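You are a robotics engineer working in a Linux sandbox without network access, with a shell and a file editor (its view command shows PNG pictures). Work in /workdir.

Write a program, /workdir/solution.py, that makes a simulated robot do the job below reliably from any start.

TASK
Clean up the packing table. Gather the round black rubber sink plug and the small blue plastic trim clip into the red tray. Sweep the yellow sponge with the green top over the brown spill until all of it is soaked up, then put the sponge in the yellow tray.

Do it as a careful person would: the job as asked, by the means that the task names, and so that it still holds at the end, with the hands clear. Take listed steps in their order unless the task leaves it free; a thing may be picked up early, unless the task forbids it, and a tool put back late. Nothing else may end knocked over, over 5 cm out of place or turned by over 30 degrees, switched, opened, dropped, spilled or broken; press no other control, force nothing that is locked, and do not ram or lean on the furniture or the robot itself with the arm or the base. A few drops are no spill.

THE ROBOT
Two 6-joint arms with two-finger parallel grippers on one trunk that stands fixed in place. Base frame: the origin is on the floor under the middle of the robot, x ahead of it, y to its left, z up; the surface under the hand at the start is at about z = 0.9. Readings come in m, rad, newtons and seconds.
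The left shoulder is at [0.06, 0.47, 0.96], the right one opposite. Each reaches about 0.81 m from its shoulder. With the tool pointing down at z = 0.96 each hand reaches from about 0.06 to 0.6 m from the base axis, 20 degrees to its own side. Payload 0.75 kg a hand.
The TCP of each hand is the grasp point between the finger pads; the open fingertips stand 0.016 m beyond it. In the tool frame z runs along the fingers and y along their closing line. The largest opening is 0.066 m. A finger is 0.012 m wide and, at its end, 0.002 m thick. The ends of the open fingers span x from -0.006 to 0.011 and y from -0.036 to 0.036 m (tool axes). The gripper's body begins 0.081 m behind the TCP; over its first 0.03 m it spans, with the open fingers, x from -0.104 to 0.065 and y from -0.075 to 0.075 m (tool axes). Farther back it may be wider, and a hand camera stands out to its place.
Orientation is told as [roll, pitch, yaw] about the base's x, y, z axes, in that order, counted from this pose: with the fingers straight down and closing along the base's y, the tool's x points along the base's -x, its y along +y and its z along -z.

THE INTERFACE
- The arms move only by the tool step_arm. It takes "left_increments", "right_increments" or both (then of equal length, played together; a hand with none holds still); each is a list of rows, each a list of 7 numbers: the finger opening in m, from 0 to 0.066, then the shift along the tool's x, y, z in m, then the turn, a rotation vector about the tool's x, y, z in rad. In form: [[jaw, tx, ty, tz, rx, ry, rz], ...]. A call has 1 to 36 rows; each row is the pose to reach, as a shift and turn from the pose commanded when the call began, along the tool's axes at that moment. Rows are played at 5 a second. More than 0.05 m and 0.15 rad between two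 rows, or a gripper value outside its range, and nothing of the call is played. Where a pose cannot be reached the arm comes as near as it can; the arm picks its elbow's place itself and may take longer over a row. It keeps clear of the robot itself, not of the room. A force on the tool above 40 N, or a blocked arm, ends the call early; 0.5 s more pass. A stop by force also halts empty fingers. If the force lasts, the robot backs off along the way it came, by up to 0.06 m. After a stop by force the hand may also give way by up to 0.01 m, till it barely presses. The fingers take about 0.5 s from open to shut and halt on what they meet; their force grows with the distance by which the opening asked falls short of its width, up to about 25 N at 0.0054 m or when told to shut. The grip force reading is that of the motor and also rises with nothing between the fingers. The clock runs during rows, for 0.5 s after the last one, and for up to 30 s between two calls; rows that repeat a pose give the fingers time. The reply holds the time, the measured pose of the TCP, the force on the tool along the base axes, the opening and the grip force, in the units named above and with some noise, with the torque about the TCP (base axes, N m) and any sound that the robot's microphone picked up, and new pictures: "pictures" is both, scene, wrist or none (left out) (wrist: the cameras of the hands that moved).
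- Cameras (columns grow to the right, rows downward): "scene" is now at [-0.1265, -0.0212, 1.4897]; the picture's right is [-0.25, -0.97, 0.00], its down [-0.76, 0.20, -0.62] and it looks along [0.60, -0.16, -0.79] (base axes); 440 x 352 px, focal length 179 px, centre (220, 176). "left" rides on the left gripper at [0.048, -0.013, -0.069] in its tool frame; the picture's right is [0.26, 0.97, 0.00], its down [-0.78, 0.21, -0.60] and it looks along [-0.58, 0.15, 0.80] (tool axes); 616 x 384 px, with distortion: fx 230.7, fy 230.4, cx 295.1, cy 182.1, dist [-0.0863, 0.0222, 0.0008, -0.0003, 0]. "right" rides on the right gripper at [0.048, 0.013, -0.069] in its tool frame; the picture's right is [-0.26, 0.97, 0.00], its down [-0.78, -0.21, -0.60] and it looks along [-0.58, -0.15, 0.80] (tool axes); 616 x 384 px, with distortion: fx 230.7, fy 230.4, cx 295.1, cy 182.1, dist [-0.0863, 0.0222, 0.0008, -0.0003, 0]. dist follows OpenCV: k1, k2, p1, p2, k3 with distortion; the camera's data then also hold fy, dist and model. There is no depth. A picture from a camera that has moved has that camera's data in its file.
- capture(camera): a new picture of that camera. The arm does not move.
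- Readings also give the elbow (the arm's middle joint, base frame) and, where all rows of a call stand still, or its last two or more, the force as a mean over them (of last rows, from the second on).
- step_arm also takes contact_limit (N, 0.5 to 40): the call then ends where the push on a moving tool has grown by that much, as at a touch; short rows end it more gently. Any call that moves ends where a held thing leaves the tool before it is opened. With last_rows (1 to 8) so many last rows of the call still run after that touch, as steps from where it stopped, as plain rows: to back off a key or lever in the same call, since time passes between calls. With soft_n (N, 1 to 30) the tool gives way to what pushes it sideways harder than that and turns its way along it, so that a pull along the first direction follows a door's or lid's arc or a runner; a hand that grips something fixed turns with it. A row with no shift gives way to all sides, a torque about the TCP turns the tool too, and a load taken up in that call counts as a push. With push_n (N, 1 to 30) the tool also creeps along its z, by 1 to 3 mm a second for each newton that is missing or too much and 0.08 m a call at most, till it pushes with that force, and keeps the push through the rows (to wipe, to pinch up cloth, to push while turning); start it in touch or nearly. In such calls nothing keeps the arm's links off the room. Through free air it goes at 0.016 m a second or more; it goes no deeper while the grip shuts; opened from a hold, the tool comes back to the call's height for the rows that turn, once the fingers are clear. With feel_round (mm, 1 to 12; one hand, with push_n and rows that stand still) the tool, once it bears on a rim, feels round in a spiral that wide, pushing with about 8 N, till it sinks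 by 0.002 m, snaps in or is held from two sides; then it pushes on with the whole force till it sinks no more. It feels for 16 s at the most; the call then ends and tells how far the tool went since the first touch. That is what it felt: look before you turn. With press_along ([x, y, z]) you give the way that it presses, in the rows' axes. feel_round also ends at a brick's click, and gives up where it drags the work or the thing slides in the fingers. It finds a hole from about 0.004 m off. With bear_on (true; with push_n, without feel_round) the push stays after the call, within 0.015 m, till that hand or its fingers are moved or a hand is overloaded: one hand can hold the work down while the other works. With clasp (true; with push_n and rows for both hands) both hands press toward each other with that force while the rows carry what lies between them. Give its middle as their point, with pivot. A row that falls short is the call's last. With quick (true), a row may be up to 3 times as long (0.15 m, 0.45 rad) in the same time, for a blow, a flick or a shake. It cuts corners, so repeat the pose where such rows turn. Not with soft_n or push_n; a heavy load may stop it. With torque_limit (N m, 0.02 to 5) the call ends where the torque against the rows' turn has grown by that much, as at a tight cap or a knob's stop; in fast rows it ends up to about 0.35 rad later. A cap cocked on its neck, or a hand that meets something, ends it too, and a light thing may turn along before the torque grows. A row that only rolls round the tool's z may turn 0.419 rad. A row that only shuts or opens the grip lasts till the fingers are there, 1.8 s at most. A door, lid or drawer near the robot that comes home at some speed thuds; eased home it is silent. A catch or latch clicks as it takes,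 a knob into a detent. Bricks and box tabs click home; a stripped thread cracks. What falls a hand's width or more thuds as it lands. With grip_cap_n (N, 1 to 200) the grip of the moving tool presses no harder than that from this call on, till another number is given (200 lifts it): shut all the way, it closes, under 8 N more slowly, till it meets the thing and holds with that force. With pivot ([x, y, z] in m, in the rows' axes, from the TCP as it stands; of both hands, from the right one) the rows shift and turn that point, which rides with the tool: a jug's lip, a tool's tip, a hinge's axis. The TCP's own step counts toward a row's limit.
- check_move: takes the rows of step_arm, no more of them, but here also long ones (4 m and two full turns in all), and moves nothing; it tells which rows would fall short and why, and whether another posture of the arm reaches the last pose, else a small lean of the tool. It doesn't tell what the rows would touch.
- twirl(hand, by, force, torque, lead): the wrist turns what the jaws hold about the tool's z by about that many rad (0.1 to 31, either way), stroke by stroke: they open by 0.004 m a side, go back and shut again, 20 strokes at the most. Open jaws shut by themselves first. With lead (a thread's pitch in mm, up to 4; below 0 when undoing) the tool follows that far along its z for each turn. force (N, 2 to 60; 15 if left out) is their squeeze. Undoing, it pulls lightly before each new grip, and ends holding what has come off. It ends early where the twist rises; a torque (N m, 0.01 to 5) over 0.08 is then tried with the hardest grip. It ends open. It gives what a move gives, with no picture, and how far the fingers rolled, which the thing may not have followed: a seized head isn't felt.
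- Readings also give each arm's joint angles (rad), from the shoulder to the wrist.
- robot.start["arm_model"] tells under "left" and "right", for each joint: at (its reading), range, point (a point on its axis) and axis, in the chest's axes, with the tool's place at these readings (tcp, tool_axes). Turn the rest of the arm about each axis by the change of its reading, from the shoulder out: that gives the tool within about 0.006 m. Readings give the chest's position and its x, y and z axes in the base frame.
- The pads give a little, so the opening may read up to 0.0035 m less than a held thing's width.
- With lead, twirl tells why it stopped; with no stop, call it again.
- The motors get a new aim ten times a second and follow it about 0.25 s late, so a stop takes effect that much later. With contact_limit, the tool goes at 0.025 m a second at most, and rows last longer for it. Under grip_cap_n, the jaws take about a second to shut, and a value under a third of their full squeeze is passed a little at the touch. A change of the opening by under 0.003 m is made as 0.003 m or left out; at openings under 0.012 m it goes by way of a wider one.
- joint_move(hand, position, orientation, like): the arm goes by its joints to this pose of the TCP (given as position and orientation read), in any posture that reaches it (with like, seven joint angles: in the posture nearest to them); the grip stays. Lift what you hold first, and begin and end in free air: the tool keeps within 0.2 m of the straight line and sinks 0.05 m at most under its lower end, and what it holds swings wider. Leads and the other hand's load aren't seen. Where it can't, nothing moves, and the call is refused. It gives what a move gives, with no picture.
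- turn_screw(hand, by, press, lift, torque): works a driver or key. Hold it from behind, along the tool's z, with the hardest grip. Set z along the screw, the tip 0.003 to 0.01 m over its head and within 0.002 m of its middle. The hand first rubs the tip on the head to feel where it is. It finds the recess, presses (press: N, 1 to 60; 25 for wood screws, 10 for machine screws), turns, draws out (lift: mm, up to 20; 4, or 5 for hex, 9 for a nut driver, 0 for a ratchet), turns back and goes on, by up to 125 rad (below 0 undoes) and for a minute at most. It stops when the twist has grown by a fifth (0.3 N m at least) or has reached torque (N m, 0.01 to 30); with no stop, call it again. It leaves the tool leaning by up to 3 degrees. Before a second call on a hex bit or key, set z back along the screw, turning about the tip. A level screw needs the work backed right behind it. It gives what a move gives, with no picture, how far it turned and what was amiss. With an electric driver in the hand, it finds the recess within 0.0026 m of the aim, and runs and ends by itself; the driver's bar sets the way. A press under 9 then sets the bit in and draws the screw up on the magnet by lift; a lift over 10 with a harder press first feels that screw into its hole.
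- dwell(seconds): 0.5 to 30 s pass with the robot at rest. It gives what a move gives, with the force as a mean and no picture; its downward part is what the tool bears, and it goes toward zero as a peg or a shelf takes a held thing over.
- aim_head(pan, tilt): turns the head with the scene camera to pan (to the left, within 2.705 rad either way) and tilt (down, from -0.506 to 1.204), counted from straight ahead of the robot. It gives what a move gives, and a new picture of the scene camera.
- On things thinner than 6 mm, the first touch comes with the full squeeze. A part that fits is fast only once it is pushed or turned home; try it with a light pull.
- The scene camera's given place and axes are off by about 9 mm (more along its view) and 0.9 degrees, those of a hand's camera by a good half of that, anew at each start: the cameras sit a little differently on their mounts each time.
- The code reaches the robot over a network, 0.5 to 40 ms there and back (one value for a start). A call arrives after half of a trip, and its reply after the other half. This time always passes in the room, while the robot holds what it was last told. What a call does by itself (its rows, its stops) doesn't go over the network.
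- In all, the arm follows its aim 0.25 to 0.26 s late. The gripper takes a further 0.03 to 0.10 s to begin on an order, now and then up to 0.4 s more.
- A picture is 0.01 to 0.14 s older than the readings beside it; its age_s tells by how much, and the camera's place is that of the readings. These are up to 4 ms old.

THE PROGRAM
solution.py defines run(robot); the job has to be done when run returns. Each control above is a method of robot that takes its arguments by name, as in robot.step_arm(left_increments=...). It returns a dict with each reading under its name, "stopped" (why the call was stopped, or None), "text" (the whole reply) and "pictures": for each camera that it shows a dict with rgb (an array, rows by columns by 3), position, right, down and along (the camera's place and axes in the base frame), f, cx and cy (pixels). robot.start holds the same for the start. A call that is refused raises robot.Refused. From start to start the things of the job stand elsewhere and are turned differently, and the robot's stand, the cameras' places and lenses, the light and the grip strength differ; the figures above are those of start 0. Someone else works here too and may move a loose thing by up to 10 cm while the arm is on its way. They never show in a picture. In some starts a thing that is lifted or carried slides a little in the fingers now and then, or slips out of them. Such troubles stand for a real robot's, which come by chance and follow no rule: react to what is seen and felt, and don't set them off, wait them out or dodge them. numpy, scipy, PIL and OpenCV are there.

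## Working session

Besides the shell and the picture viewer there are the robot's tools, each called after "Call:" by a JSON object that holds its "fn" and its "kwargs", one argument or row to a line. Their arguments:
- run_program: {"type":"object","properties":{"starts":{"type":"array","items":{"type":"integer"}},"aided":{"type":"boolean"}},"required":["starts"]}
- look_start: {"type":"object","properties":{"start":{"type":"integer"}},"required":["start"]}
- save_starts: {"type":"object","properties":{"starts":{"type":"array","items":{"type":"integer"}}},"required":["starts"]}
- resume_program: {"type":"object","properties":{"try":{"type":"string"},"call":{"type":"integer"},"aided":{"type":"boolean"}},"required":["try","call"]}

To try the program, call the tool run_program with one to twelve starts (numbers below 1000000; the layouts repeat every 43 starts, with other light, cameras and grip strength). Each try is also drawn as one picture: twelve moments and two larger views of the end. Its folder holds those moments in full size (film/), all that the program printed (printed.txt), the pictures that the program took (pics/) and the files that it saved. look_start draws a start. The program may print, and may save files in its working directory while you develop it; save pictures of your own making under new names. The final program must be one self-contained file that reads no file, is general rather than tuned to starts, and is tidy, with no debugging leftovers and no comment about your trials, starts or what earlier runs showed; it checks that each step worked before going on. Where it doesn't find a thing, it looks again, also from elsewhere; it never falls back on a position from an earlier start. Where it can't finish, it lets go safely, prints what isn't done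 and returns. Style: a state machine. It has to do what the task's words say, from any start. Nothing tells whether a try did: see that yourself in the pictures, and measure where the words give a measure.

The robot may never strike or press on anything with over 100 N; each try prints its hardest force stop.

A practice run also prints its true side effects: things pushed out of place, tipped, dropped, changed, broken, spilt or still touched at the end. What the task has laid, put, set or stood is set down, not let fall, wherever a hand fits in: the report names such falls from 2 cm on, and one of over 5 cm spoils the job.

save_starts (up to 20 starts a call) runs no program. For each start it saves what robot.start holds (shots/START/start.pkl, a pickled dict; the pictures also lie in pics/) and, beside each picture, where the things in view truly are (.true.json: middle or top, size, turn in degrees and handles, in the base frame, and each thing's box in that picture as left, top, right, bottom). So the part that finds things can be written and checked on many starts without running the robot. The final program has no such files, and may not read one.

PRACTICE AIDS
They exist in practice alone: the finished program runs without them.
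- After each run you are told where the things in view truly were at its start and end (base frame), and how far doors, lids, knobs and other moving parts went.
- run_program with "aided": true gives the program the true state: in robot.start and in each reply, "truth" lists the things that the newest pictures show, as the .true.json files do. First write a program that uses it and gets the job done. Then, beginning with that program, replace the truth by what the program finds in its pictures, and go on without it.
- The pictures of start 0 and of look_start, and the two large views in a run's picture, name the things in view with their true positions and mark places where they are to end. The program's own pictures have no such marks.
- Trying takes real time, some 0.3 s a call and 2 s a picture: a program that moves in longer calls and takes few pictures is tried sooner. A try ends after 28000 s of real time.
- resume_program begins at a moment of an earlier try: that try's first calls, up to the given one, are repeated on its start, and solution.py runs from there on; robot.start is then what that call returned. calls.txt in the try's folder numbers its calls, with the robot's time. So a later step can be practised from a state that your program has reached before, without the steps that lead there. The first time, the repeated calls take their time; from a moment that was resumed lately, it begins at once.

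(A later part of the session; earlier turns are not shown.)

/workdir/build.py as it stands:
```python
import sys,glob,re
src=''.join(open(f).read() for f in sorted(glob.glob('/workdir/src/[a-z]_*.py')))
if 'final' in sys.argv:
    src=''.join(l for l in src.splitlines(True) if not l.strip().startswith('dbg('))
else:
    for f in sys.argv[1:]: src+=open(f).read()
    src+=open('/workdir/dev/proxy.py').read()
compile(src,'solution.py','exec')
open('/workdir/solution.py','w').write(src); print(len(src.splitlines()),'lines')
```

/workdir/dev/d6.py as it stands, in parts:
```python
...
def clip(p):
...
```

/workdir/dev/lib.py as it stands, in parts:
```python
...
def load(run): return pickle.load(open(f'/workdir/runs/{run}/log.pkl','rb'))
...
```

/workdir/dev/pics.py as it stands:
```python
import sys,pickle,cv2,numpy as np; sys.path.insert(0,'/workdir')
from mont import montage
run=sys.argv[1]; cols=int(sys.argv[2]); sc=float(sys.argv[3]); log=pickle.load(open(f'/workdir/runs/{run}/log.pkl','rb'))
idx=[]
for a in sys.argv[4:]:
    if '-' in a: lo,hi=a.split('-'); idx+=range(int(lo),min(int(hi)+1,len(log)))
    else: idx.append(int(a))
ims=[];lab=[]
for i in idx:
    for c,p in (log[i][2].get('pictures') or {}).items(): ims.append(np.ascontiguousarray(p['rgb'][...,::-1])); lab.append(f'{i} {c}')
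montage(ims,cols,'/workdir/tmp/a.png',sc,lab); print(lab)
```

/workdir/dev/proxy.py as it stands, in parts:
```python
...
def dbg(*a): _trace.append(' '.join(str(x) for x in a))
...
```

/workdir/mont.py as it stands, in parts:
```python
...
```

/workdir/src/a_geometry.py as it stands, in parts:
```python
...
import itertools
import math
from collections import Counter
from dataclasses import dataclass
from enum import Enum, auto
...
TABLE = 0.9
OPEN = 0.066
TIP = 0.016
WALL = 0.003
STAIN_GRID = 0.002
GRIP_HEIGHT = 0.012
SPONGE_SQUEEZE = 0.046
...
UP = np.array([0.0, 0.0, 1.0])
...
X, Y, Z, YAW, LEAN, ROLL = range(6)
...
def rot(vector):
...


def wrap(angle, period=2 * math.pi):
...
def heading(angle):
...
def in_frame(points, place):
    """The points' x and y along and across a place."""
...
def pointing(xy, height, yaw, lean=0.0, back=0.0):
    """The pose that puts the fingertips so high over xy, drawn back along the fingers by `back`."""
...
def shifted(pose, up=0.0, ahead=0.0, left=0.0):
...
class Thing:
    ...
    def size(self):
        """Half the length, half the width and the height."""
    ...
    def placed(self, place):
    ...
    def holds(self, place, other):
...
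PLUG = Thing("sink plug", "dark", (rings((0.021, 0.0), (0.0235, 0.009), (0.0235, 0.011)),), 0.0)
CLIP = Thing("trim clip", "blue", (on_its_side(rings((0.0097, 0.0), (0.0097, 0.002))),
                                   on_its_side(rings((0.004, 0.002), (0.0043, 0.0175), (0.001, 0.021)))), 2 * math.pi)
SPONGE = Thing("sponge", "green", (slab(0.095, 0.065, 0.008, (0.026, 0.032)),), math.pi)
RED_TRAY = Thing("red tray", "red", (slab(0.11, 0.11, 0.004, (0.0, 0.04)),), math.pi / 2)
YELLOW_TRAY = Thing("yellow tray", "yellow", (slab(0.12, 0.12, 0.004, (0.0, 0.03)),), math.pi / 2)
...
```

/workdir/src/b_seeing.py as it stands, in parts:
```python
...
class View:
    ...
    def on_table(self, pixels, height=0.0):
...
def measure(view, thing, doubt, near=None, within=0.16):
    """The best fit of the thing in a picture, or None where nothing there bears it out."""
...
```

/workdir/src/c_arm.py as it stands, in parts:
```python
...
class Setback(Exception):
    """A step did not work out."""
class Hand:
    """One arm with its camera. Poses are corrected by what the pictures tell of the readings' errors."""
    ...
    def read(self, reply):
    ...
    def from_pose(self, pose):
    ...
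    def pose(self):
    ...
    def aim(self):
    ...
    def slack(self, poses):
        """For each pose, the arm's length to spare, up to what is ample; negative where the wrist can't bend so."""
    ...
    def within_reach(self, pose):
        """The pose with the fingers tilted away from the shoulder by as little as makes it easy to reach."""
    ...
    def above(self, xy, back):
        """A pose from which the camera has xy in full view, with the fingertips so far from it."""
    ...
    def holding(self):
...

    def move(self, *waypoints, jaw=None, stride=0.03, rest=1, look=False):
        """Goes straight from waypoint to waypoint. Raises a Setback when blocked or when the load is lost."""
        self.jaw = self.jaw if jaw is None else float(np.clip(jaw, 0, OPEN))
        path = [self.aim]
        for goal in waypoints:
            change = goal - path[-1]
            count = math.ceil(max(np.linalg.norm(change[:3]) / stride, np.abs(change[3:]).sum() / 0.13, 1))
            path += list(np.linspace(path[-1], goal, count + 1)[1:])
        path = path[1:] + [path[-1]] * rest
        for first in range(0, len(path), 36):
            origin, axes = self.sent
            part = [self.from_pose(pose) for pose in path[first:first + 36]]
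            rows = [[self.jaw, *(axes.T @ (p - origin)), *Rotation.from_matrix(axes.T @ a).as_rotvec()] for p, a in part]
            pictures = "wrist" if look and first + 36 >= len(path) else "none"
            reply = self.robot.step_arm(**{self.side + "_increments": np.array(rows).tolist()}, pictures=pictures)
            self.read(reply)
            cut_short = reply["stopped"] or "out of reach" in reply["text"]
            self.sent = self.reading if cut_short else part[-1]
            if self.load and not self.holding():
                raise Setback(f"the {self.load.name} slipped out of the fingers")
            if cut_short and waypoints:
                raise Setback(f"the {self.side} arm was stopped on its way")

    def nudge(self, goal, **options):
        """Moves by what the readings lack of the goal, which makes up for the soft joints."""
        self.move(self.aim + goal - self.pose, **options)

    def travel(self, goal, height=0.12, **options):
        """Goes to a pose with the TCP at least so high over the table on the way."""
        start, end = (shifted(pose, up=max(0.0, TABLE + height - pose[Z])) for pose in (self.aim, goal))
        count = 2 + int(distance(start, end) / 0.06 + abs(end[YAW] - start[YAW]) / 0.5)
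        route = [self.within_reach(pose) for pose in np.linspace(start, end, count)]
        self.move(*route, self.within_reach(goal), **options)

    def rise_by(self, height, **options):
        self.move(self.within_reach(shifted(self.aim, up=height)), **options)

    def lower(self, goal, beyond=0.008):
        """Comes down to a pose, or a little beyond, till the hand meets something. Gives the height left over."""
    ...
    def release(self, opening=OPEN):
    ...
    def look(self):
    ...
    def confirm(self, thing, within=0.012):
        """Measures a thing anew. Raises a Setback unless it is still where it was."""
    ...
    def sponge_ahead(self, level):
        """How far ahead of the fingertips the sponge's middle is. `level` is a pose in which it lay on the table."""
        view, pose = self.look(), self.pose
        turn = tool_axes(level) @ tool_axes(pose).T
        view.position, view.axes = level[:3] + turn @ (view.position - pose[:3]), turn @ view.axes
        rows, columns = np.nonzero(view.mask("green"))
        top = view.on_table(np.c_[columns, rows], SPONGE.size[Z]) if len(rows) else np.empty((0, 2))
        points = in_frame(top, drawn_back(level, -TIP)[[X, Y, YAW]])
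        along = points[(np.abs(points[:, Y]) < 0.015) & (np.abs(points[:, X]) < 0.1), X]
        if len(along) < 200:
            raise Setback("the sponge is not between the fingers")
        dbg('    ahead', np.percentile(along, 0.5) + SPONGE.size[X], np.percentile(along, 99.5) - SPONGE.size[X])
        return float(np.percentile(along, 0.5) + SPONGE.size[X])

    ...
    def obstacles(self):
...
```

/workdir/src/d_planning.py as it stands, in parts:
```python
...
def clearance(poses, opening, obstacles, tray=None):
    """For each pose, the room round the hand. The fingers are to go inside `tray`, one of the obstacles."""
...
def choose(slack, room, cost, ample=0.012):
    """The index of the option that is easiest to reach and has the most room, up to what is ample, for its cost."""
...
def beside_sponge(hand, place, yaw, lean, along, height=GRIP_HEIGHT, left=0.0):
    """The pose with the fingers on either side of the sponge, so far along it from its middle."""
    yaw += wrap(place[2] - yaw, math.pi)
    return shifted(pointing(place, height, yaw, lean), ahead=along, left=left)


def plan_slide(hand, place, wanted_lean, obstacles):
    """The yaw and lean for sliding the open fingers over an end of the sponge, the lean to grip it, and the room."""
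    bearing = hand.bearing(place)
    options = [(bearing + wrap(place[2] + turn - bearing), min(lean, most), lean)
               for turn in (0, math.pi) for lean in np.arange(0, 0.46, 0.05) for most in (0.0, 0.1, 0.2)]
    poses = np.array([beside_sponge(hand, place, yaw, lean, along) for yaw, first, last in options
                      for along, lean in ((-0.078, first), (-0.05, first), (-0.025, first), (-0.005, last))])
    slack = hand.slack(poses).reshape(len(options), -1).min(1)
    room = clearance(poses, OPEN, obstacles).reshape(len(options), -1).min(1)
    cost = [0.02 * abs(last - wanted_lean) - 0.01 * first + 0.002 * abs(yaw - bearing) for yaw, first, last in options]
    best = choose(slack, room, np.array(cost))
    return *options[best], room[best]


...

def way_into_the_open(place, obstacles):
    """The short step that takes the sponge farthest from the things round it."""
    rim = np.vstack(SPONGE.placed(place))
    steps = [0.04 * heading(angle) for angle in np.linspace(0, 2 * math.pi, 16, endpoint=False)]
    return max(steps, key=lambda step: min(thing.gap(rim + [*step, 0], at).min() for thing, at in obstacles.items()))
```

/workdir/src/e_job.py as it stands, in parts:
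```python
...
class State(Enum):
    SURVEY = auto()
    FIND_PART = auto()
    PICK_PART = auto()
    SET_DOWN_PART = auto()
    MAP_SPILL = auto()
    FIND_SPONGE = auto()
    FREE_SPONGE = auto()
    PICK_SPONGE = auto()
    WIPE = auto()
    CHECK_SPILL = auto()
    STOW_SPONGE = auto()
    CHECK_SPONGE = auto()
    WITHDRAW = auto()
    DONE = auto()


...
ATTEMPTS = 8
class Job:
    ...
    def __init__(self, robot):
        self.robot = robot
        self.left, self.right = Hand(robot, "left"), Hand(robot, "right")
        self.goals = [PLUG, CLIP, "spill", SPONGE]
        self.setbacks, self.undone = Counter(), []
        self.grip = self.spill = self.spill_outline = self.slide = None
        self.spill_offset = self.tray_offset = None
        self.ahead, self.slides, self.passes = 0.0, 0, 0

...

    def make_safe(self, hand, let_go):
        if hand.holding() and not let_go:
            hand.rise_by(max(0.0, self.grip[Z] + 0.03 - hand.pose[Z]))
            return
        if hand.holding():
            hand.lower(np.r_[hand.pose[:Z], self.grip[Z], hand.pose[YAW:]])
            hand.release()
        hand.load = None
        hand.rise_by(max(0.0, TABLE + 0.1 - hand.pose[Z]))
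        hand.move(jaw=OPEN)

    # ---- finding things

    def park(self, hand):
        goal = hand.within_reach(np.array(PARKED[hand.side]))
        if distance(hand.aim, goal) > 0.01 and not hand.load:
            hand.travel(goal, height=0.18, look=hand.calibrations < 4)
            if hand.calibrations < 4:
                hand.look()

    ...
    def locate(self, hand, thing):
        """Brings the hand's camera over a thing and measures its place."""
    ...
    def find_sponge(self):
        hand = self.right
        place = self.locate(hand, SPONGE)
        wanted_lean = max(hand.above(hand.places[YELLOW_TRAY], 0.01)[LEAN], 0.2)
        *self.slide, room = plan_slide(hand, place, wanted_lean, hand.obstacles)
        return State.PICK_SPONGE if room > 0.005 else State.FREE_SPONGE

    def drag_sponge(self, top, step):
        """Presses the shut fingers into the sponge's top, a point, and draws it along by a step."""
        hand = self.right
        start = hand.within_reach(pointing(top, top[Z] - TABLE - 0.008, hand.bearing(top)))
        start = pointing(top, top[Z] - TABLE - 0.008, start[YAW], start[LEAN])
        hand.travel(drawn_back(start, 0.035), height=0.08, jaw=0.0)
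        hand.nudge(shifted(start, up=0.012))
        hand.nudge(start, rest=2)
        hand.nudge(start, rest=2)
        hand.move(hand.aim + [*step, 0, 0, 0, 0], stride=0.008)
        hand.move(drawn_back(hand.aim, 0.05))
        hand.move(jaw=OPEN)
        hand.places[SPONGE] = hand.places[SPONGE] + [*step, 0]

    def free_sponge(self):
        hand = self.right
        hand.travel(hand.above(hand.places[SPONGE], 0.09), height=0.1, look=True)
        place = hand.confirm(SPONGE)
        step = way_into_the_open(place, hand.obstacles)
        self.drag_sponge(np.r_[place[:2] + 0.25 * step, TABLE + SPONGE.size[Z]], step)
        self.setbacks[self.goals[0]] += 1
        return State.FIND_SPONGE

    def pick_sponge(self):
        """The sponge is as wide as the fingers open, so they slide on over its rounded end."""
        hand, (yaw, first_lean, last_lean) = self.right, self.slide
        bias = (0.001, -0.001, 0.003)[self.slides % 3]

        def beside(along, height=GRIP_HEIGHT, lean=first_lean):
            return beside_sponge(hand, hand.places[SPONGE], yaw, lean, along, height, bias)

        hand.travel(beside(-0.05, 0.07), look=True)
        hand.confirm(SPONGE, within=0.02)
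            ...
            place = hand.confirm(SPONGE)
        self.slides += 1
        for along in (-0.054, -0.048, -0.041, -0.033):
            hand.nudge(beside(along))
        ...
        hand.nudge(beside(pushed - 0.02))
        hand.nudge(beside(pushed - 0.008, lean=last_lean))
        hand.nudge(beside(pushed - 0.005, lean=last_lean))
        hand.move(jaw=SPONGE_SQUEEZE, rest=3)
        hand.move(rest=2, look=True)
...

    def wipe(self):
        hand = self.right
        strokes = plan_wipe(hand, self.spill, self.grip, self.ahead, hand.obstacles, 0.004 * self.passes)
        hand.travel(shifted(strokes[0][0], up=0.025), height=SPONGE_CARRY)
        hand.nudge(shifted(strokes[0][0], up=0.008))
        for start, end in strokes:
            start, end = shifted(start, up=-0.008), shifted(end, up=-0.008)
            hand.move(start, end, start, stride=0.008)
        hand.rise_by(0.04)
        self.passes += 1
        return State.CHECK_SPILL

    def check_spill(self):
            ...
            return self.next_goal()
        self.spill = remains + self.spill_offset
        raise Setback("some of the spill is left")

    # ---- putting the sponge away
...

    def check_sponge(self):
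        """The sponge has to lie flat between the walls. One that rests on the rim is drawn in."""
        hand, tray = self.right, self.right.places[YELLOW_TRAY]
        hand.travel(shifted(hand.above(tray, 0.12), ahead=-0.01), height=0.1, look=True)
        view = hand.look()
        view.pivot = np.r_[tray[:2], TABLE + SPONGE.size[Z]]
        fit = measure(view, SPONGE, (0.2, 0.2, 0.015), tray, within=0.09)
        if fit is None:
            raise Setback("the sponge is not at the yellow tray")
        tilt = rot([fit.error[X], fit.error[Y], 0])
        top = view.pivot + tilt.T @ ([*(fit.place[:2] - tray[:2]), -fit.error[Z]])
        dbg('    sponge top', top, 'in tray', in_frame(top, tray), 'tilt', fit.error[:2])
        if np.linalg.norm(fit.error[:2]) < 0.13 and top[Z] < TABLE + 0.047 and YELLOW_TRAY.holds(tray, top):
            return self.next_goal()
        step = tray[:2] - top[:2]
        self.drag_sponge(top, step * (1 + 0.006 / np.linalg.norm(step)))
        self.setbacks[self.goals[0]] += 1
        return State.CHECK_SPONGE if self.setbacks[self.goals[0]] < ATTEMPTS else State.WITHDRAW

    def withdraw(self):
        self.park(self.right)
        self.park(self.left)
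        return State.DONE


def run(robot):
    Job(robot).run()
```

View /workdir/tmp/a.png

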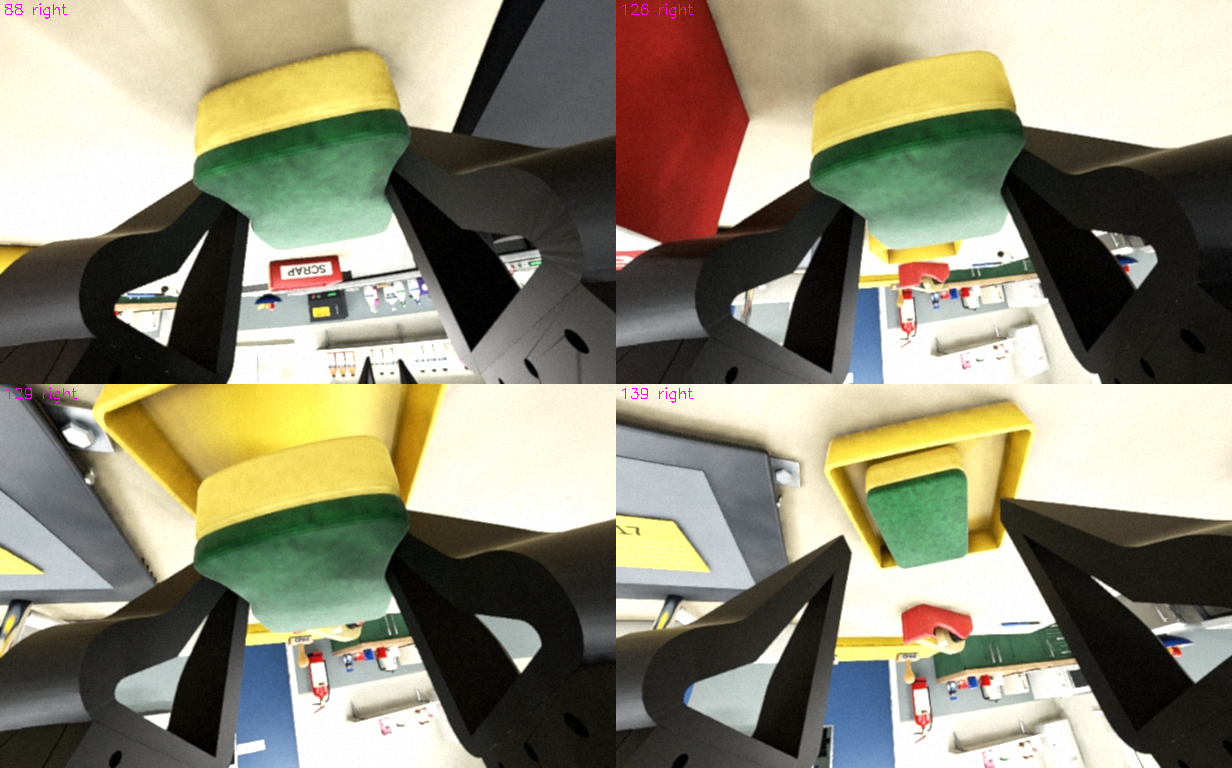

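```bash
cd /workdir; python3 - <<'EOF'
p='src/c_arm.py'; s=open(p).read()
a=s.index('    def move(self'); b=s.index('    def travel(self')
s=s[:a]+'''    def move(self, *waypoints, jaw=None, stride=0.03, rest=1, look=False):
        """Goes straight from waypoint to waypoint. Raises a Setback when blocked or when the load is lost."""
        self.jaw = self.jaw if jaw is None else float(np.clip(jaw, 0, OPEN))
        path = [self.aim]
        for goal in waypoints:
            change = goal - path[-1]
            count = math.ceil(max(np.linalg.norm(change[:3]) / stride, np.abs(change[3:]).sum() / 0.13, 1))
            path += list(np.linspace(path[-1], goal, count + 1)[1:])
        path = path[1:] + [path[-1]] * rest
        for first in range(0, len(path), 36):
            origin, axes = self.sent
            part = [self.from_pose(pose) for pose in path[first:first + 36]]
            rows = [[self.jaw, *(axes.T @ (p - origin)), *Rotation.from_matrix(axes.T @ a).as_rotvec()] for p, a in part]
            pictures = "wrist" if look and first + 36 >= len(path) else "none"
            reply = self.robot.step_arm(**{self.side + "_increments": np.array(rows).tolist()}, pictures=pictures)
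            self.read(reply)
            stopped = reply["stopped"] or ("out of reach" if "out of reach" in reply["text"] else "")
            self.sent = self.reading if stopped else part[-1]
            if self.load and not self.holding():
                raise Setback(f"the {self.load.name} slipped out of the fingers")
            false_alarm = re.search(r"row (\\d+).*held thing", stopped)
            if false_alarm and waypoints:
                return self.move(*path[first + int(false_alarm[1]):], stride=stride, look=look)
            if stopped and waypoints:
                raise Setback(f"the {self.side} arm was stopped on its way")

    def nudge(self, goal, **options):
        """Moves by what the readings lack of the goal, which makes up for the soft joints."""
        self.move(self.aim + goal - self.pose, **options)

    def settle(self, goal):
        for _ in range(4):
            self.nudge(goal)
            if np.abs(goal - self.pose)[:3].max() < 0.002:
                return

'''+s[b:]
s=s.replace("view.on_table(np.c_[columns, rows], SPONGE.size[Z])","view.on_table(np.c_[columns, rows], GREEN_FROM)")
open(p,'w').write(s)

p='src/a_geometry.py'; s=open(p).read()
s=s.replace("GRIP_HEIGHT = 0.012","GRIP_HEIGHT = 0.013\nGREEN_FROM = 0.026").replace("(0.026, 0.032)","(GREEN_FROM, 0.032)").replace("import math\n","import math\nimport re\n")
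open(p,'w').write(s)

p='src/d_planning.py'; s=open(p).read()
s=s.replace("shifted(pointing(place, height, yaw, lean), ahead=along, left=left)","shifted(pointing(place, height + 0.006 * math.sin(lean), yaw, lean), ahead=along, left=left)")
s=s.replace('''    options = [(bearing + wrap(place[2] + turn - bearing), min(lean, most), lean)
               for turn in (0, math.pi) for lean in np.arange(0, 0.46, 0.05) for most in (0.0, 0.1, 0.2)]
''','''    options = [(bearing + wrap(place[2] + turn - bearing), min(lean, most), lean)
               for turn in (0, math.pi) for lean in np.arange(0, 0.66, 0.05) for most in (0.0, 0.1, 0.2, 0.4, 0.6)]
''')
s=s.replace("cost = [0.02 * abs(last - wanted_lean) - 0.01 * first + 0.002 * abs(yaw - bearing) for yaw, first, last in options]",
"cost = [0.02 * abs(last - wanted_lean) + 0.01 * abs(first - 0.2) + 0.002 * abs(yaw - bearing)\n            for yaw, first, last in options]")
s=s[:s.index('def way_into_the_open(')]+'''def plan_push(hand, place, obstacles):
    """The poses between which the fingers, from beside the sponge, push it away from the things round it."""
    bearing, rim = hand.bearing(place), np.vstack(SPONGE.placed(place))
    poses, steps, costs = [], [], []
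    for quarter, turn, lean in itertools.product(range(4), (0, math.pi), np.arange(-0.3, 0.51, 0.1)):
        side = place[2] + quarter * math.pi / 2
        step = np.r_[-0.05 * heading(side), 0]
        overhang = max(0.0, 0.015 * lean * math.cos(turn))
        spot = place[:2] + (SPONGE.size[quarter % 2] + 0.011 + overhang) * heading(side)
        poses.append(pointing(spot, 0.012, bearing + wrap(side + turn - bearing), lean))
        steps.append(np.r_[step, 0, 0, 0])
        gap = min(thing.gap(rim + step, at).min() for thing, at in obstacles.items())
        costs.append(0.002 * abs(lean) + 0.001 * abs(poses[-1][YAW] - bearing) - 0.3 * min(gap, 0.06))
    poses = np.array(poses)
    best = choose(hand.slack(poses), clearance(poses, PUSHING, obstacles), np.array(costs), ample=0.006)
    return poses[best], poses[best] + steps[best]
'''
open(p,'w').write(s)
p='src/a_geometry.py'; s=open(p).read()
s=s.replace("OPEN = 0.066\n","OPEN = 0.066\nPUSHING = 0.035\n")
open(p,'w').write(s)

p='src/e_job.py'; s=open(p).read()
a=s.index('        self.setbacks, self.undone'); b=s.index('    def make_safe(')
s=s[:a]+'''        self.visits, self.undone = Counter(), []
        self.grip = self.spill = self.spill_outline = self.slide = None
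        self.spill_offset = self.tray_offset = None
        self.ahead = 0.0

    def run(self):
        state = State.SURVEY
        while state is not State.DONE:
            dbg('STATE', state.name)
            self.visits[state] += 1
            try:
                state = getattr(self, state.name.lower())() if self.visits[state] <= ATTEMPTS else self.give_up()
            except (Setback, self.robot.Refused) as setback:
                print(f"{state.name}: {setback}")
                dbg('SETBACK', setback)
                self.make_safe(let_go=False)
                state = self.resume()
        print("Not done: " + ", ".join(self.undone) if self.undone else "The job is done.")

    def resume(self):
        """The state from which the present goal is pursued, by what the hands hold."""
        if not self.goals:
            return State.WITHDRAW
        if self.goals[0] in (PLUG, CLIP):
            return State.SET_DOWN_PART if self.left.load else State.FIND_PART
        if self.goals[0] == "spill" and self.spill is None:
            return State.MAP_SPILL
        if not self.right.load:
            return State.FIND_SPONGE
        return State.WIPE if self.goals[0] == "spill" else State.STOW_SPONGE

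    def next_goal(self):
        self.goals.pop(0)
        self.visits.clear()
        return self.resume()

    def give_up(self):
        if not self.goals:
            self.undone.append("withdrawing the hands")
            return State.DONE
        goal = self.goals[0]
        self.undone.append("wiping up the spill" if goal == "spill" else f"putting away the {goal.name}")
        self.make_safe(let_go=goal != "spill")
        return self.next_goal()

'''+s[b:]
a=s.index('    def make_safe('); b=s.index('    # ---- finding things')
s=s[:a]+'''    def make_safe(self, let_go):
        """Lifts the hands off the table. What they hold is kept, or set down where they are."""
        for hand in (self.left, self.right):
            try:
                if hand.holding() and let_go:
                    hand.lower(np.r_[hand.pose[:Z], self.grip[Z], hand.pose[YAW:]])
                if hand.load and (let_go or not hand.holding()):
                    hand.release(hand.width + 0.007)
                height = self.grip[Z] + 0.03 if hand.load else TABLE + 0.1
                if hand.pose[Z] < height:
                    hand.rise_by(height - hand.pose[Z])
                if not hand.load and hand.jaw < OPEN:
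                    hand.move(jaw=OPEN, rest=2)
            except (Setback, self.robot.Refused) as setback:
                print(f"While making the {hand.side} hand safe: {setback}")

'''+s[b:]
a=s.index('    def drag_sponge('); b=s.index('    def pick_sponge(')
s=s[:a]+'''    def free_sponge(self):
        """Pushes the sponge away from what stands too near it for the open fingers."""
        hand = self.right
        start, _ = plan_push(hand, hand.places[SPONGE], hand.obstacles)
        hand.travel(shifted(start, up=0.09, ahead=-0.03), look=True)
        place = hand.confirm(SPONGE, within=0.02)
        start, end = plan_push(hand, place, hand.obstacles)
        hand.travel(shifted(start, up=0.075), height=0.1, jaw=PUSHING)
        if hand.lower(start, beyond=0.0) > 0.012:
            raise Setback("the fingers met something beside the sponge")
        hand.move(hand.aim + end - start, stride=0.01)
        hand.move(hand.aim - 0.2 * (end - start))
        hand.rise_by(0.08)
        hand.move(jaw=OPEN)
        hand.places[SPONGE] = place + np.r_[(end - start)[:2], 0]
        return State.FIND_SPONGE

'''+s[b:]
s=s.replace("[self.slides % 3]","[(self.visits[State.PICK_SPONGE] - 1) % 3]").replace("        self.slides += 1\n","")
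s=s.replace('''        hand.nudge(beside(pushed - 0.008, lean=last_lean))
        hand.nudge(beside(pushed - 0.005, lean=last_lean))
''','''        hand.nudge(beside(pushed - 0.008, GRIP_HEIGHT + 0.002, last_lean))
        hand.settle(beside(pushed - 0.005, lean=last_lean))
''')
s=s.replace("wanted_lean = max(hand.above(hand.places[YELLOW_TRAY], 0.01)[LEAN], 0.2)","wanted_lean = np.clip(hand.above(hand.places[YELLOW_TRAY], 0.01)[LEAN], 0.2, 0.45)")
s=s.replace("hand.obstacles, 0.004 * self.passes)","hand.obstacles, 0.004 * self.visits[State.CHECK_SPILL])").replace("        self.passes += 1\n","")
s=s.replace('''        for start, end in strokes:
            start, end = shifted(start, up=-0.008), shifted(end, up=-0.008)
            hand.move(start, end, start, stride=0.008)
''','''        press = 0.005
        for start, end in strokes:
            hand.move(shifted(start, up=-press))
            for goal in (end, start):
                hand.move(shifted(goal, up=-press), stride=0.008)
                press = float(np.clip(press + 0.5 * (hand.pose[Z] - self.grip[Z] + 0.004), -0.003, 0.011))
''')
s=s.replace('''        self.spill = remains + self.spill_offset
        raise Setback("some of the spill is left")
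''','''        self.spill = remains + self.spill_offset
        return State.WIPE
''')
a=s.index('        step = tray[:2] - top[:2]'); b=s.index('    def withdraw(')
s=s[:a]+'''        raise Setback("the sponge rests on the rim")

'''+s[b:]
open(p,'w').write(s)
EOF
cat > dev/exp7.py <<'EOF'

def run(robot):
    R=Hand(robot,'right'); R.mount=np.array([-0.0038,-0.0052,-0.0001]); R.calibrations=4; R.backdrop=np.ones((384,616)); R.rise=0.003; R.twist=rot(np.radians([-0.6,1.1,0]))
    tray=np.array([0.6226,-0.130,0.478])
    def lie():
        R.move(jaw=OPEN)
        R.travel(shifted(R.above(tray, 0.12), ahead=-0.01), height=0.1, look=True)
        view=R.look(); view.pivot=np.r_[tray[:2],TABLE+SPONGE.size[Z]]
        fit=measure(view,SPONGE,(0.2,0.2,0.015),tray,within=0.09)
        tilt=rot([fit.error[X],fit.error[Y],0]); top=view.pivot+tilt.T@([*(fit.place[:2]-tray[:2]),-fit.error[Z]])
        print('top',top,in_frame(top,tray),'normal',tilt.T@UP,[t['centre'] for t in robot.log[-1][2]['truth'] if t['name']=='sponge'])
        return top
    top=lie()
    for d in (0.025,):
        xy=tray[:2]+d*heading(0.478)
        lean=R.above(xy,0.03)[LEAN]
        g=pointing(xy,0.016,0.478,lean)
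        R.travel(shifted(g,up=0.06),height=0.08,jaw=0.02)
        for up in (0.04,0.03,0.02,0.01,0.0,0.0): R.nudge(shifted(g,up=up),look=up in (0.02,0.0))
        R.move(shifted(R.aim,ahead=-0.02),stride=0.005,look=True)
        R.rise_by(0.06)
        lie()
EOF
python3 build.py dev/exp7.py
```

```text
1186 lines
```

Call:
{"fn": "resume_program", "kwargs": {
  "try": "011_start3",
  "call": 108,
  "aided": true
}}

```text
start 3: the program ran to its end; ended at 224 s after 13 calls; force stops 0; side effects: none; picture: runs/013_start3/film.png
truly, at the start (base frame, m): trim clip middle [0.403, 0.346, 0.909], turned 179.0 degrees; parts tray middle [0.426, 0.131, 0.92], turned -27.0 degrees; sink plug middle [0.665, 0.199, 0.91], turned -20.0 degrees; sponge middle [0.319, -0.189, 0.916]; parts tray middle [0.617, -0.133, 0.915], turned -152.0 degrees; brake pad box middle [0.38, -0.4, 0.937], turned -86.0 degrees
truly, at the end (base frame, m): trim clip middle [0.416, 0.136, 0.923], turned 154.0 degrees; parts tray middle [0.427, 0.13, 0.92], turned -27.0 degrees; sink plug middle [0.434, 0.129, 0.914], turned -11.0 degrees; sponge middle [0.621, -0.164, 0.92]; parts tray middle [0.611, -0.149, 0.915], turned -154.0 degrees; open job card middle [0.71, -0.38, 0.914], turned 90.0 degrees; brake pad box middle [0.38, -0.4, 0.937], turned -86.0 degrees; tape dispenser middle [0.891, 0.008, 0.936], turned 66.0 degrees; top packing table drawer middle [0.424, -0.355, 0.72], slid to 0.0 (shut 0.0, open 0.336)
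truly, parts that move: top packing table drawer slides from 0 (shut) to 336 (open) mm: 0 at the start, 0 to 0 on the way, 0 at the end; second packing table drawer slides from 0 (shut) to 336 (open) mm: 0 at the start, 0 to 0 on the way, 0 at the end
top [ 0.64   -0.134   0.9525] [ 0.0137 -0.0116] normal [-0.2725 -0.1522  0.95  ] [[0.641, -0.135, 0.934]]
top [ 0.623  -0.161   0.9401] [-0.0139 -0.0277] normal [ 0.0024 -0.0139  0.9999] [[0.621, -0.164, 0.92]]
```

```bash
cd /workdir; cat runs/013_start3/trace.txt | grep '#' | cut -c1-150; python3 - <<'EOF'
import pickle
log=pickle.load(open('/workdir/runs/013_start3/log.pkl','rb'))
for i,(n,k,r) in enumerate(log):
    print(i,[t['centre'] for t in r.get('truth',[]) if t['name']=='sponge' or (t['name']=='parts tray' and abs(t['size'][0]-0.12)<0.002)])
EOF
python3 dev/pics.py 013_start3 3 0.7 1-13
```

```text
  #1 r t=207.6 n=1 p=[0.6257, -0.1297, 1.0003] o=[0.004, -0.567, 0.478] F=[0.09, -0.03, -8.43] w=0.0659 ff=0.1 pic   
  #2 r t=209.6 n=7 p=[0.5686, -0.1619, 1.0304] o=[-0.003, -0.463, 0.55] F=[23.42, 15.04, 4.45] w=0.0659 ff=0.1 pic   
  #3 r t=212.1 n=7 p=[0.6379, -0.1256, 1.0199] o=[0.011, -0.742, 0.485] F=[-23.22, -14.96, -6.31] w=0.0198 ff=0.1 pic   
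  #4 r t=213.2 n=3 p=[0.6414, -0.1206, 0.9706] o=[0.002, -0.555, 0.469] F=[-26.6, -16.8, -4.1] w=0.0198 ff=0.0 pic   
  #5 r t=214.2 n=2 p=[0.6399, -0.1203, 0.951] o=[0.002, -0.538, 0.473] F=[26.1, 16.6, 11.3] w=0.0198 ff=0.1 pic   
  #6 r t=215.1 n=2 p=[0.6384, -0.1213, 0.9482] o=[0.0, -0.544, 0.478] F=[26.4, 16.5, 11.1] w=0.0198 ff=0.1 pic   
  #7 r t=216.1 n=2 p=[0.6379, -0.1211, 0.9439] o=[0.0, -0.557, 0.48] F=[24.8, 16.1, 12.8] w=0.0198 ff=0.1 pic   
  #8 r t=217.0 n=2 p=[0.6384, -0.121, 0.9416] o=[0.002, -0.562, 0.48] F=[-16.9, -9.4, 7.2] w=0.0198 ff=0.0 pic   
  #9 r t=217.9 n=2 p=[0.639, -0.1207, 0.9395] o=[0.002, -0.564, 0.48] F=[8.6, 6.4, 17.8] w=0.0198 ff=0.1 pic   
  #10 r t=219.5 n=5 p=[0.6256, -0.1284, 0.938] o=[0.004, -0.577, 0.483] F=[24.7, 14.3, 20.8] w=0.0195 ff=0.1 pic   
  #11 r t=220.7 n=3 p=[0.6155, -0.1349, 0.9503] o=[-0.004, -0.506, 0.483] F=[-5.2, -2.9, -4.9] w=0.0198 ff=0.1 pic   
  #12 r t=221.6 n=1 p=[0.6147, -0.1346, 0.9525] o=[-0.002, -0.502, 0.483] F=[-10.4, -6.11, -5.21] w=0.0656 ff=0.1 pic   
  #13 r t=223.8 n=8 p=[0.5682, -0.163, 1.0302] o=[-0.004, -0.46, 0.544] F=[23.28, 14.8, 4.28] w=0.0656 ff=0.0 pic   
0 [[0.641, -0.135, 0.934], [0.617, -0.133, 0.915]]
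1 [[0.641, -0.135, 0.934], [0.617, -0.133, 0.915]]
2 [[0.641, -0.135, 0.934], [0.617, -0.133, 0.915]]
3 [[0.641, -0.135, 0.934], [0.617, -0.133, 0.915]]
4 [[0.641, -0.135, 0.933], [0.617, -0.133, 0.915]]
5 [[0.641, -0.134, 0.926], [0.617, -0.133, 0.915]]
6 [[0.64, -0.135, 0.925], [0.617, -0.133, 0.915]]
7 [[0.64, -0.135, 0.924], [0.617, -0.133, 0.915]]
8 [[0.64, -0.134, 0.923], [0.617, -0.133, 0.915]]
9 [[0.64, -0.134, 0.922], [0.617, -0.133, 0.915]]
10 [[0.631, -0.14, 0.92], [0.616, -0.134, 0.915]]
11 [[0.614, -0.149, 0.92], [0.606, -0.138, 0.915]]
12 [[0.621, -0.164, 0.92], [0.611, -0.149, 0.915]]
13 [[0.621, -0.164, 0.92], [0.611, -0.149, 0.915]]
['2 right', '6 right', '8 right', '9 right', '10 right', '13 right']
```

View /workdir/tmp/a.png

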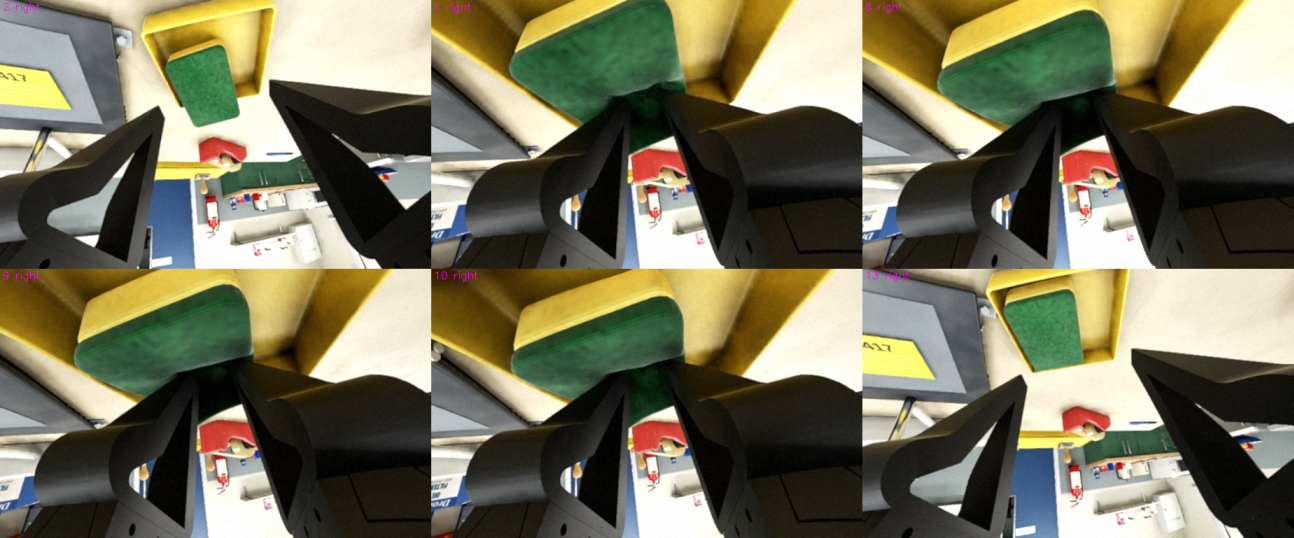

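```bash
cd /workdir; python3 - <<'EOF'
p='src/c_arm.py'; s=open(p).read()
s=s.replace('''        self.move(self.within_reach(shifted(self.aim, up=height)), **options)
''','''        pressing = max(0.0, self.pose[Z] - self.aim[Z])
        self.move(self.within_reach(shifted(self.aim, up=height + pressing)), **options)
''')
open(p,'w').write(s)
p='src/b_seeing.py'; s=open(p).read()
s+='''

def sponge_lie(view, near):
    """The middle of the sponge's top and the top's normal, however it leans, or None."""
    view.pivot = np.r_[near[:2], TABLE + SPONGE.size[Z]]
    fit = measure(view, SPONGE, (0.2, 0.2, 0.015), near, within=0.1)
    if fit is None:
        return None
    tilt = rot([fit.error[X], fit.error[Y], 0])
    return view.pivot + tilt.T @ [*(fit.place[:2] - near[:2]), -fit.error[Z]], tilt.T @ UP
'''
open(p,'w').write(s)
p='src/e_job.py'; s=open(p).read()
a=s.index('    def check_sponge('); b=s.index('    def withdraw(')
s=s[:a]+'''    def check_sponge(self):
        """The sponge has to lie flat between the walls."""
        hand, tray = self.right, self.right.places[YELLOW_TRAY]
        hand.travel(shifted(hand.above(tray, 0.12), ahead=-0.01), height=0.1, look=True)
        self.lie = sponge_lie(hand.look(), tray)
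        if self.lie is None or not YELLOW_TRAY.holds(tray, self.lie[0]):
            raise Setback("the sponge is not in the yellow tray")
        top, normal = self.lie
        dbg('    sponge top', top, 'in tray', in_frame(top, tray), 'normal', normal)
        flat = normal[Z] > math.cos(0.13) and top[Z] < TABLE + SPONGE.size[Z] + 0.015
        return self.next_goal() if flat else State.TUCK_SPONGE

    def tuck_sponge(self):
        """Presses in a sponge that rests on the rim, and draws it towards the tray's middle."""
        hand, tray, (top, _) = self.right, self.right.places[YELLOW_TRAY], self.lie
        off = top[:2] - tray[:2]
        spot = tray[:2] + off * min(1.0, 0.025 / np.linalg.norm(off))
        goal = pointing(spot, 0.012, hand.bearing(spot), hand.above(spot, 0.03)[LEAN])
        hand.travel(shifted(goal, up=0.06), height=0.08, jaw=0.02)
        hand.nudge(shifted(goal, up=0.045))
        hand.move(shifted(hand.aim, up=-0.045), stride=0.006)
        hand.move(hand.aim - [*off, 0, 0, 0, 0], stride=0.005)
        hand.rise_by(0.06)
        hand.move(jaw=OPEN)
        return State.CHECK_SPONGE

'''+s[b:]
s=s.replace("    CHECK_SPONGE = auto()\n","    CHECK_SPONGE = auto()\n    TUCK_SPONGE = auto()\n")
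s=s.replace("self.grip = self.spill = self.spill_outline = self.slide = None","self.grip = self.spill = self.spill_outline = self.slide = self.lie = None")
s=s.replace('''        place = self.locate(hand, SPONGE)
        wanted''','''        place = self.locate(hand, SPONGE)
        if self.goals[0] is SPONGE and YELLOW_TRAY.holds(hand.places[YELLOW_TRAY], place):
            return State.CHECK_SPONGE
        wanted''')
open(p,'w').write(s)
EOF
python3 build.py
cat > dev/sum.py <<'EOF'
import sys,pickle,glob,numpy as np,re
for d in sorted(glob.glob(f'/workdir/runs/{sys.argv[1]}_start*'),key=lambda d:int(d.split('start')[-1])):
    t=open(d+'/trace.txt').read().splitlines()
    st=[l.split()[1] for l in t if l.startswith('STATE')]
    ab={'SURVEY':'','FIND_PART':'f','PICK_PART':'p','SET_DOWN_PART':'d','MAP_SPILL':'M','FIND_SPONGE':'F','FREE_SPONGE':'U','PICK_SPONGE':'P','WIPE':'W','CHECK_SPILL':'C','STOW_SPONGE':'S','CHECK_SPONGE':'K','TUCK_SPONGE':'T','WITHDRAW':'.'}
    F=max([np.linalg.norm(eval(m[1])) for l in t for m in [re.search(r'F=(\[.*?\])',l)] if m])
    g=lambda key,k=None:[l.split(key)[1].split()[0] for l in t if l.strip().startswith(key)]
    low=[re.findall(r'-?\d*\.\d*',l)[2] for l in t if 'lowered' in l]
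    print(d.split('/')[-1],''.join(ab.get(s,s) for s in st),'Fmax %.0f'%F,'low',[round(float(x)*1000) for x in low],'pushed',[round(float(x)*1000) for x in g('pushed')],'ahead',[round(float(x)*1000) for x in g('ahead')],'rem',g('remains'),'intray',[re.search(r'in tray (\[.*?\])',l)[1] for l in t if 'sponge top' in l])
EOF
```

```text
1188 lines
```

Call:
{"fn": "run_program", "kwargs": {
  "starts": [0,1,2,4],
  "aided": true
}}

```text
start 0: the program ran to its end; ended at 224 s after 123 calls; force stops 0; side effects: none; picture: runs/014_start0/film.png
truly, at the start (base frame, m): parts tray middle [0.317, 0.02, 0.92], turned 177.0 degrees; sink plug middle [0.507, 0.098, 0.91], turned 132.0 degrees; sponge middle [0.404, -0.312, 0.916]; parts tray middle [0.637, -0.13, 0.915], turned -99.0 degrees; brake pad box middle [0.38, -0.45, 0.937], turned -86.0 degrees
truly, at the end (base frame, m): parts tray middle [0.317, 0.024, 0.92], turned -180.0 degrees; sink plug middle [0.322, 0.0, 0.914], turned 82.0 degrees; sponge middle [0.639, -0.127, 0.92]; parts tray middle [0.637, -0.13, 0.915], turned -99.0 degrees; brake pad box middle [0.38, -0.45, 0.937], turned -86.0 degrees; fuel filter box middle [0.38, -0.63, 0.97], turned -98.0 degrees
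truly, parts that move: top packing table drawer slides from 0 (shut) to 336 (open) mm: 0 at the start, 0 to 0 on the way, 0 at the end; scanner clear key slides from 0 (shut) to 4 (open) mm: -0 at the start, -0 to -0 on the way, -0 at the end; second packing table drawer slides from 0 (shut) to 336 (open) mm: 0 at the start, 0 to 0 on the way, 0 at the end
SET_DOWN_PART: the trim clip slipped out of the fingers
The job is done.

start 1: the program ran to its end; ended at 298 s after 175 calls; force stops 0; side effects: none; picture: runs/014_start1/film.png
truly, at the start (base frame, m): trim clip middle [0.464, 0.32, 0.909], turned -179.0 degrees; parts tray middle [0.539, 0.078, 0.92], turned 39.0 degrees; sink plug middle [0.496, 0.253, 0.91], turned -90.0 degrees; sponge middle [0.421, -0.244, 0.916]; parts tray middle [0.622, -0.154, 0.915], turned -99.0 degrees; brake pad box middle [0.43, -0.4, 0.937], turned -86.0 degrees
truly, at the end (base frame, m): trim clip middle [0.533, 0.084, 0.913], turned 130.0 degrees; parts tray middle [0.537, 0.076, 0.92], turned 39.0 degrees; sink plug middle [0.577, 0.072, 0.914], turned -67.0 degrees; sponge middle [0.619, -0.148, 0.92]; parts tray middle [0.622, -0.154, 0.915], turned -99.0 degrees; fuel filter box middle [0.43, -0.58, 0.97], turned -98.0 degrees; brake pad box middle [0.43, -0.4, 0.937], turned -86.0 degrees; parts tray middle [0.42, -0.8, 0.93], turned -90.0 degrees
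truly, parts that move: top packing table drawer slides from 0 (shut) to 336 (open) mm: 0 at the start, 0 to 0 on the way, 0 at the end; scanner clear key slides from 0 (shut) to 4 (open) mm: -0 at the start, -0 to -0 on the way, -0 at the end; second packing table drawer slides from 0 (shut) to 336 (open) mm: 0 at the start, 0 to 0 on the way, 0 at the end
PICK_SPONGE: the fingers pushed the sponge away
The job is done.

start 2: the program ran to its end; ended at 223 s after 117 calls; force stops 0; side effects: none; picture: runs/014_start2/film.png
truly, at the start (base frame, m): trim clip middle [0.452, 0.233, 0.909], turned -128.0 degrees; parts tray middle [0.437, 0.016, 0.92], turned 168.0 degrees; sink plug middle [0.47, 0.154, 0.91], turned 16.0 degrees; sponge middle [0.356, -0.293, 0.916]; parts tray middle [0.604, -0.159, 0.915], turned -42.0 degrees; brake pad box middle [0.38, -0.45, 0.937], turned -86.0 degrees
truly, at the end (base frame, m): trim clip middle [0.42, 0.016, 0.913], turned 168.0 degrees; parts tray middle [0.44, 0.016, 0.92], turned 168.0 degrees; sink plug middle [0.457, -0.003, 0.914], turned 46.0 degrees; sponge middle [0.621, -0.176, 0.92]; parts tray middle [0.604, -0.159, 0.915], turned -43.0 degrees; brake pad box middle [0.38, -0.45, 0.937], turned -86.0 degrees; fuel filter box middle [0.38, -0.63, 0.97], turned -98.0 degrees
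truly, parts that move: top packing table drawer slides from 0 (shut) to 336 (open) mm: 0 at the start, 0 to 0 on the way, 0 at the end; second packing table drawer slides from 0 (shut) to 336 (open) mm: 0 at the start, 0 to 0 on the way, 0 at the end
PICK_PART: the sink plug is not where it was
The job is done.

start 4: the program ran to its end; ended at 257 s after 133 calls; force stops 0; side effects: none; picture: runs/014_start4/film.png
truly, at the start (base frame, m): trim clip middle [0.366, 0.077, 0.909], turned -149.0 degrees; parts tray middle [0.538, -0.014, 0.92], turned 8.0 degrees; sink plug middle [0.579, 0.187, 0.91], turned 46.0 degrees; sponge middle [0.353, -0.273, 0.916]; parts tray middle [0.619, -0.206, 0.915], turned -33.0 degrees; brake pad box middle [0.43, -0.45, 0.937], turned -86.0 degrees
truly, at the end (base frame, m): trim clip middle [0.529, -0.007, 0.913], turned 141.0 degrees; parts tray middle [0.541, -0.012, 0.92], turned 11.0 degrees; sink plug middle [0.56, -0.037, 0.914], turned 16.0 degrees; sponge middle [0.622, -0.202, 0.92]; parts tray middle [0.619, -0.206, 0.915], turned -33.0 degrees; brake pad box middle [0.43, -0.45, 0.937], turned -86.0 degrees; fuel filter box middle [0.43, -0.63, 0.97], turned -98.0 degrees
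truly, parts that move: top packing table drawer slides from 0 (shut) to 336 (open) mm: 0 at the start, 0 to 0 on the way, 0 at the end; scanner clear key slides from 0 (shut) to 4 (open) mm: -0 at the start, -0 to -0 on the way, -0 at the end; second packing table drawer slides from 0 (shut) to 336 (open) mm: 0 at the start, 0 to 0 on the way, 0 at the end
PICK_PART: the sink plug is not where it was
The job is done.
```

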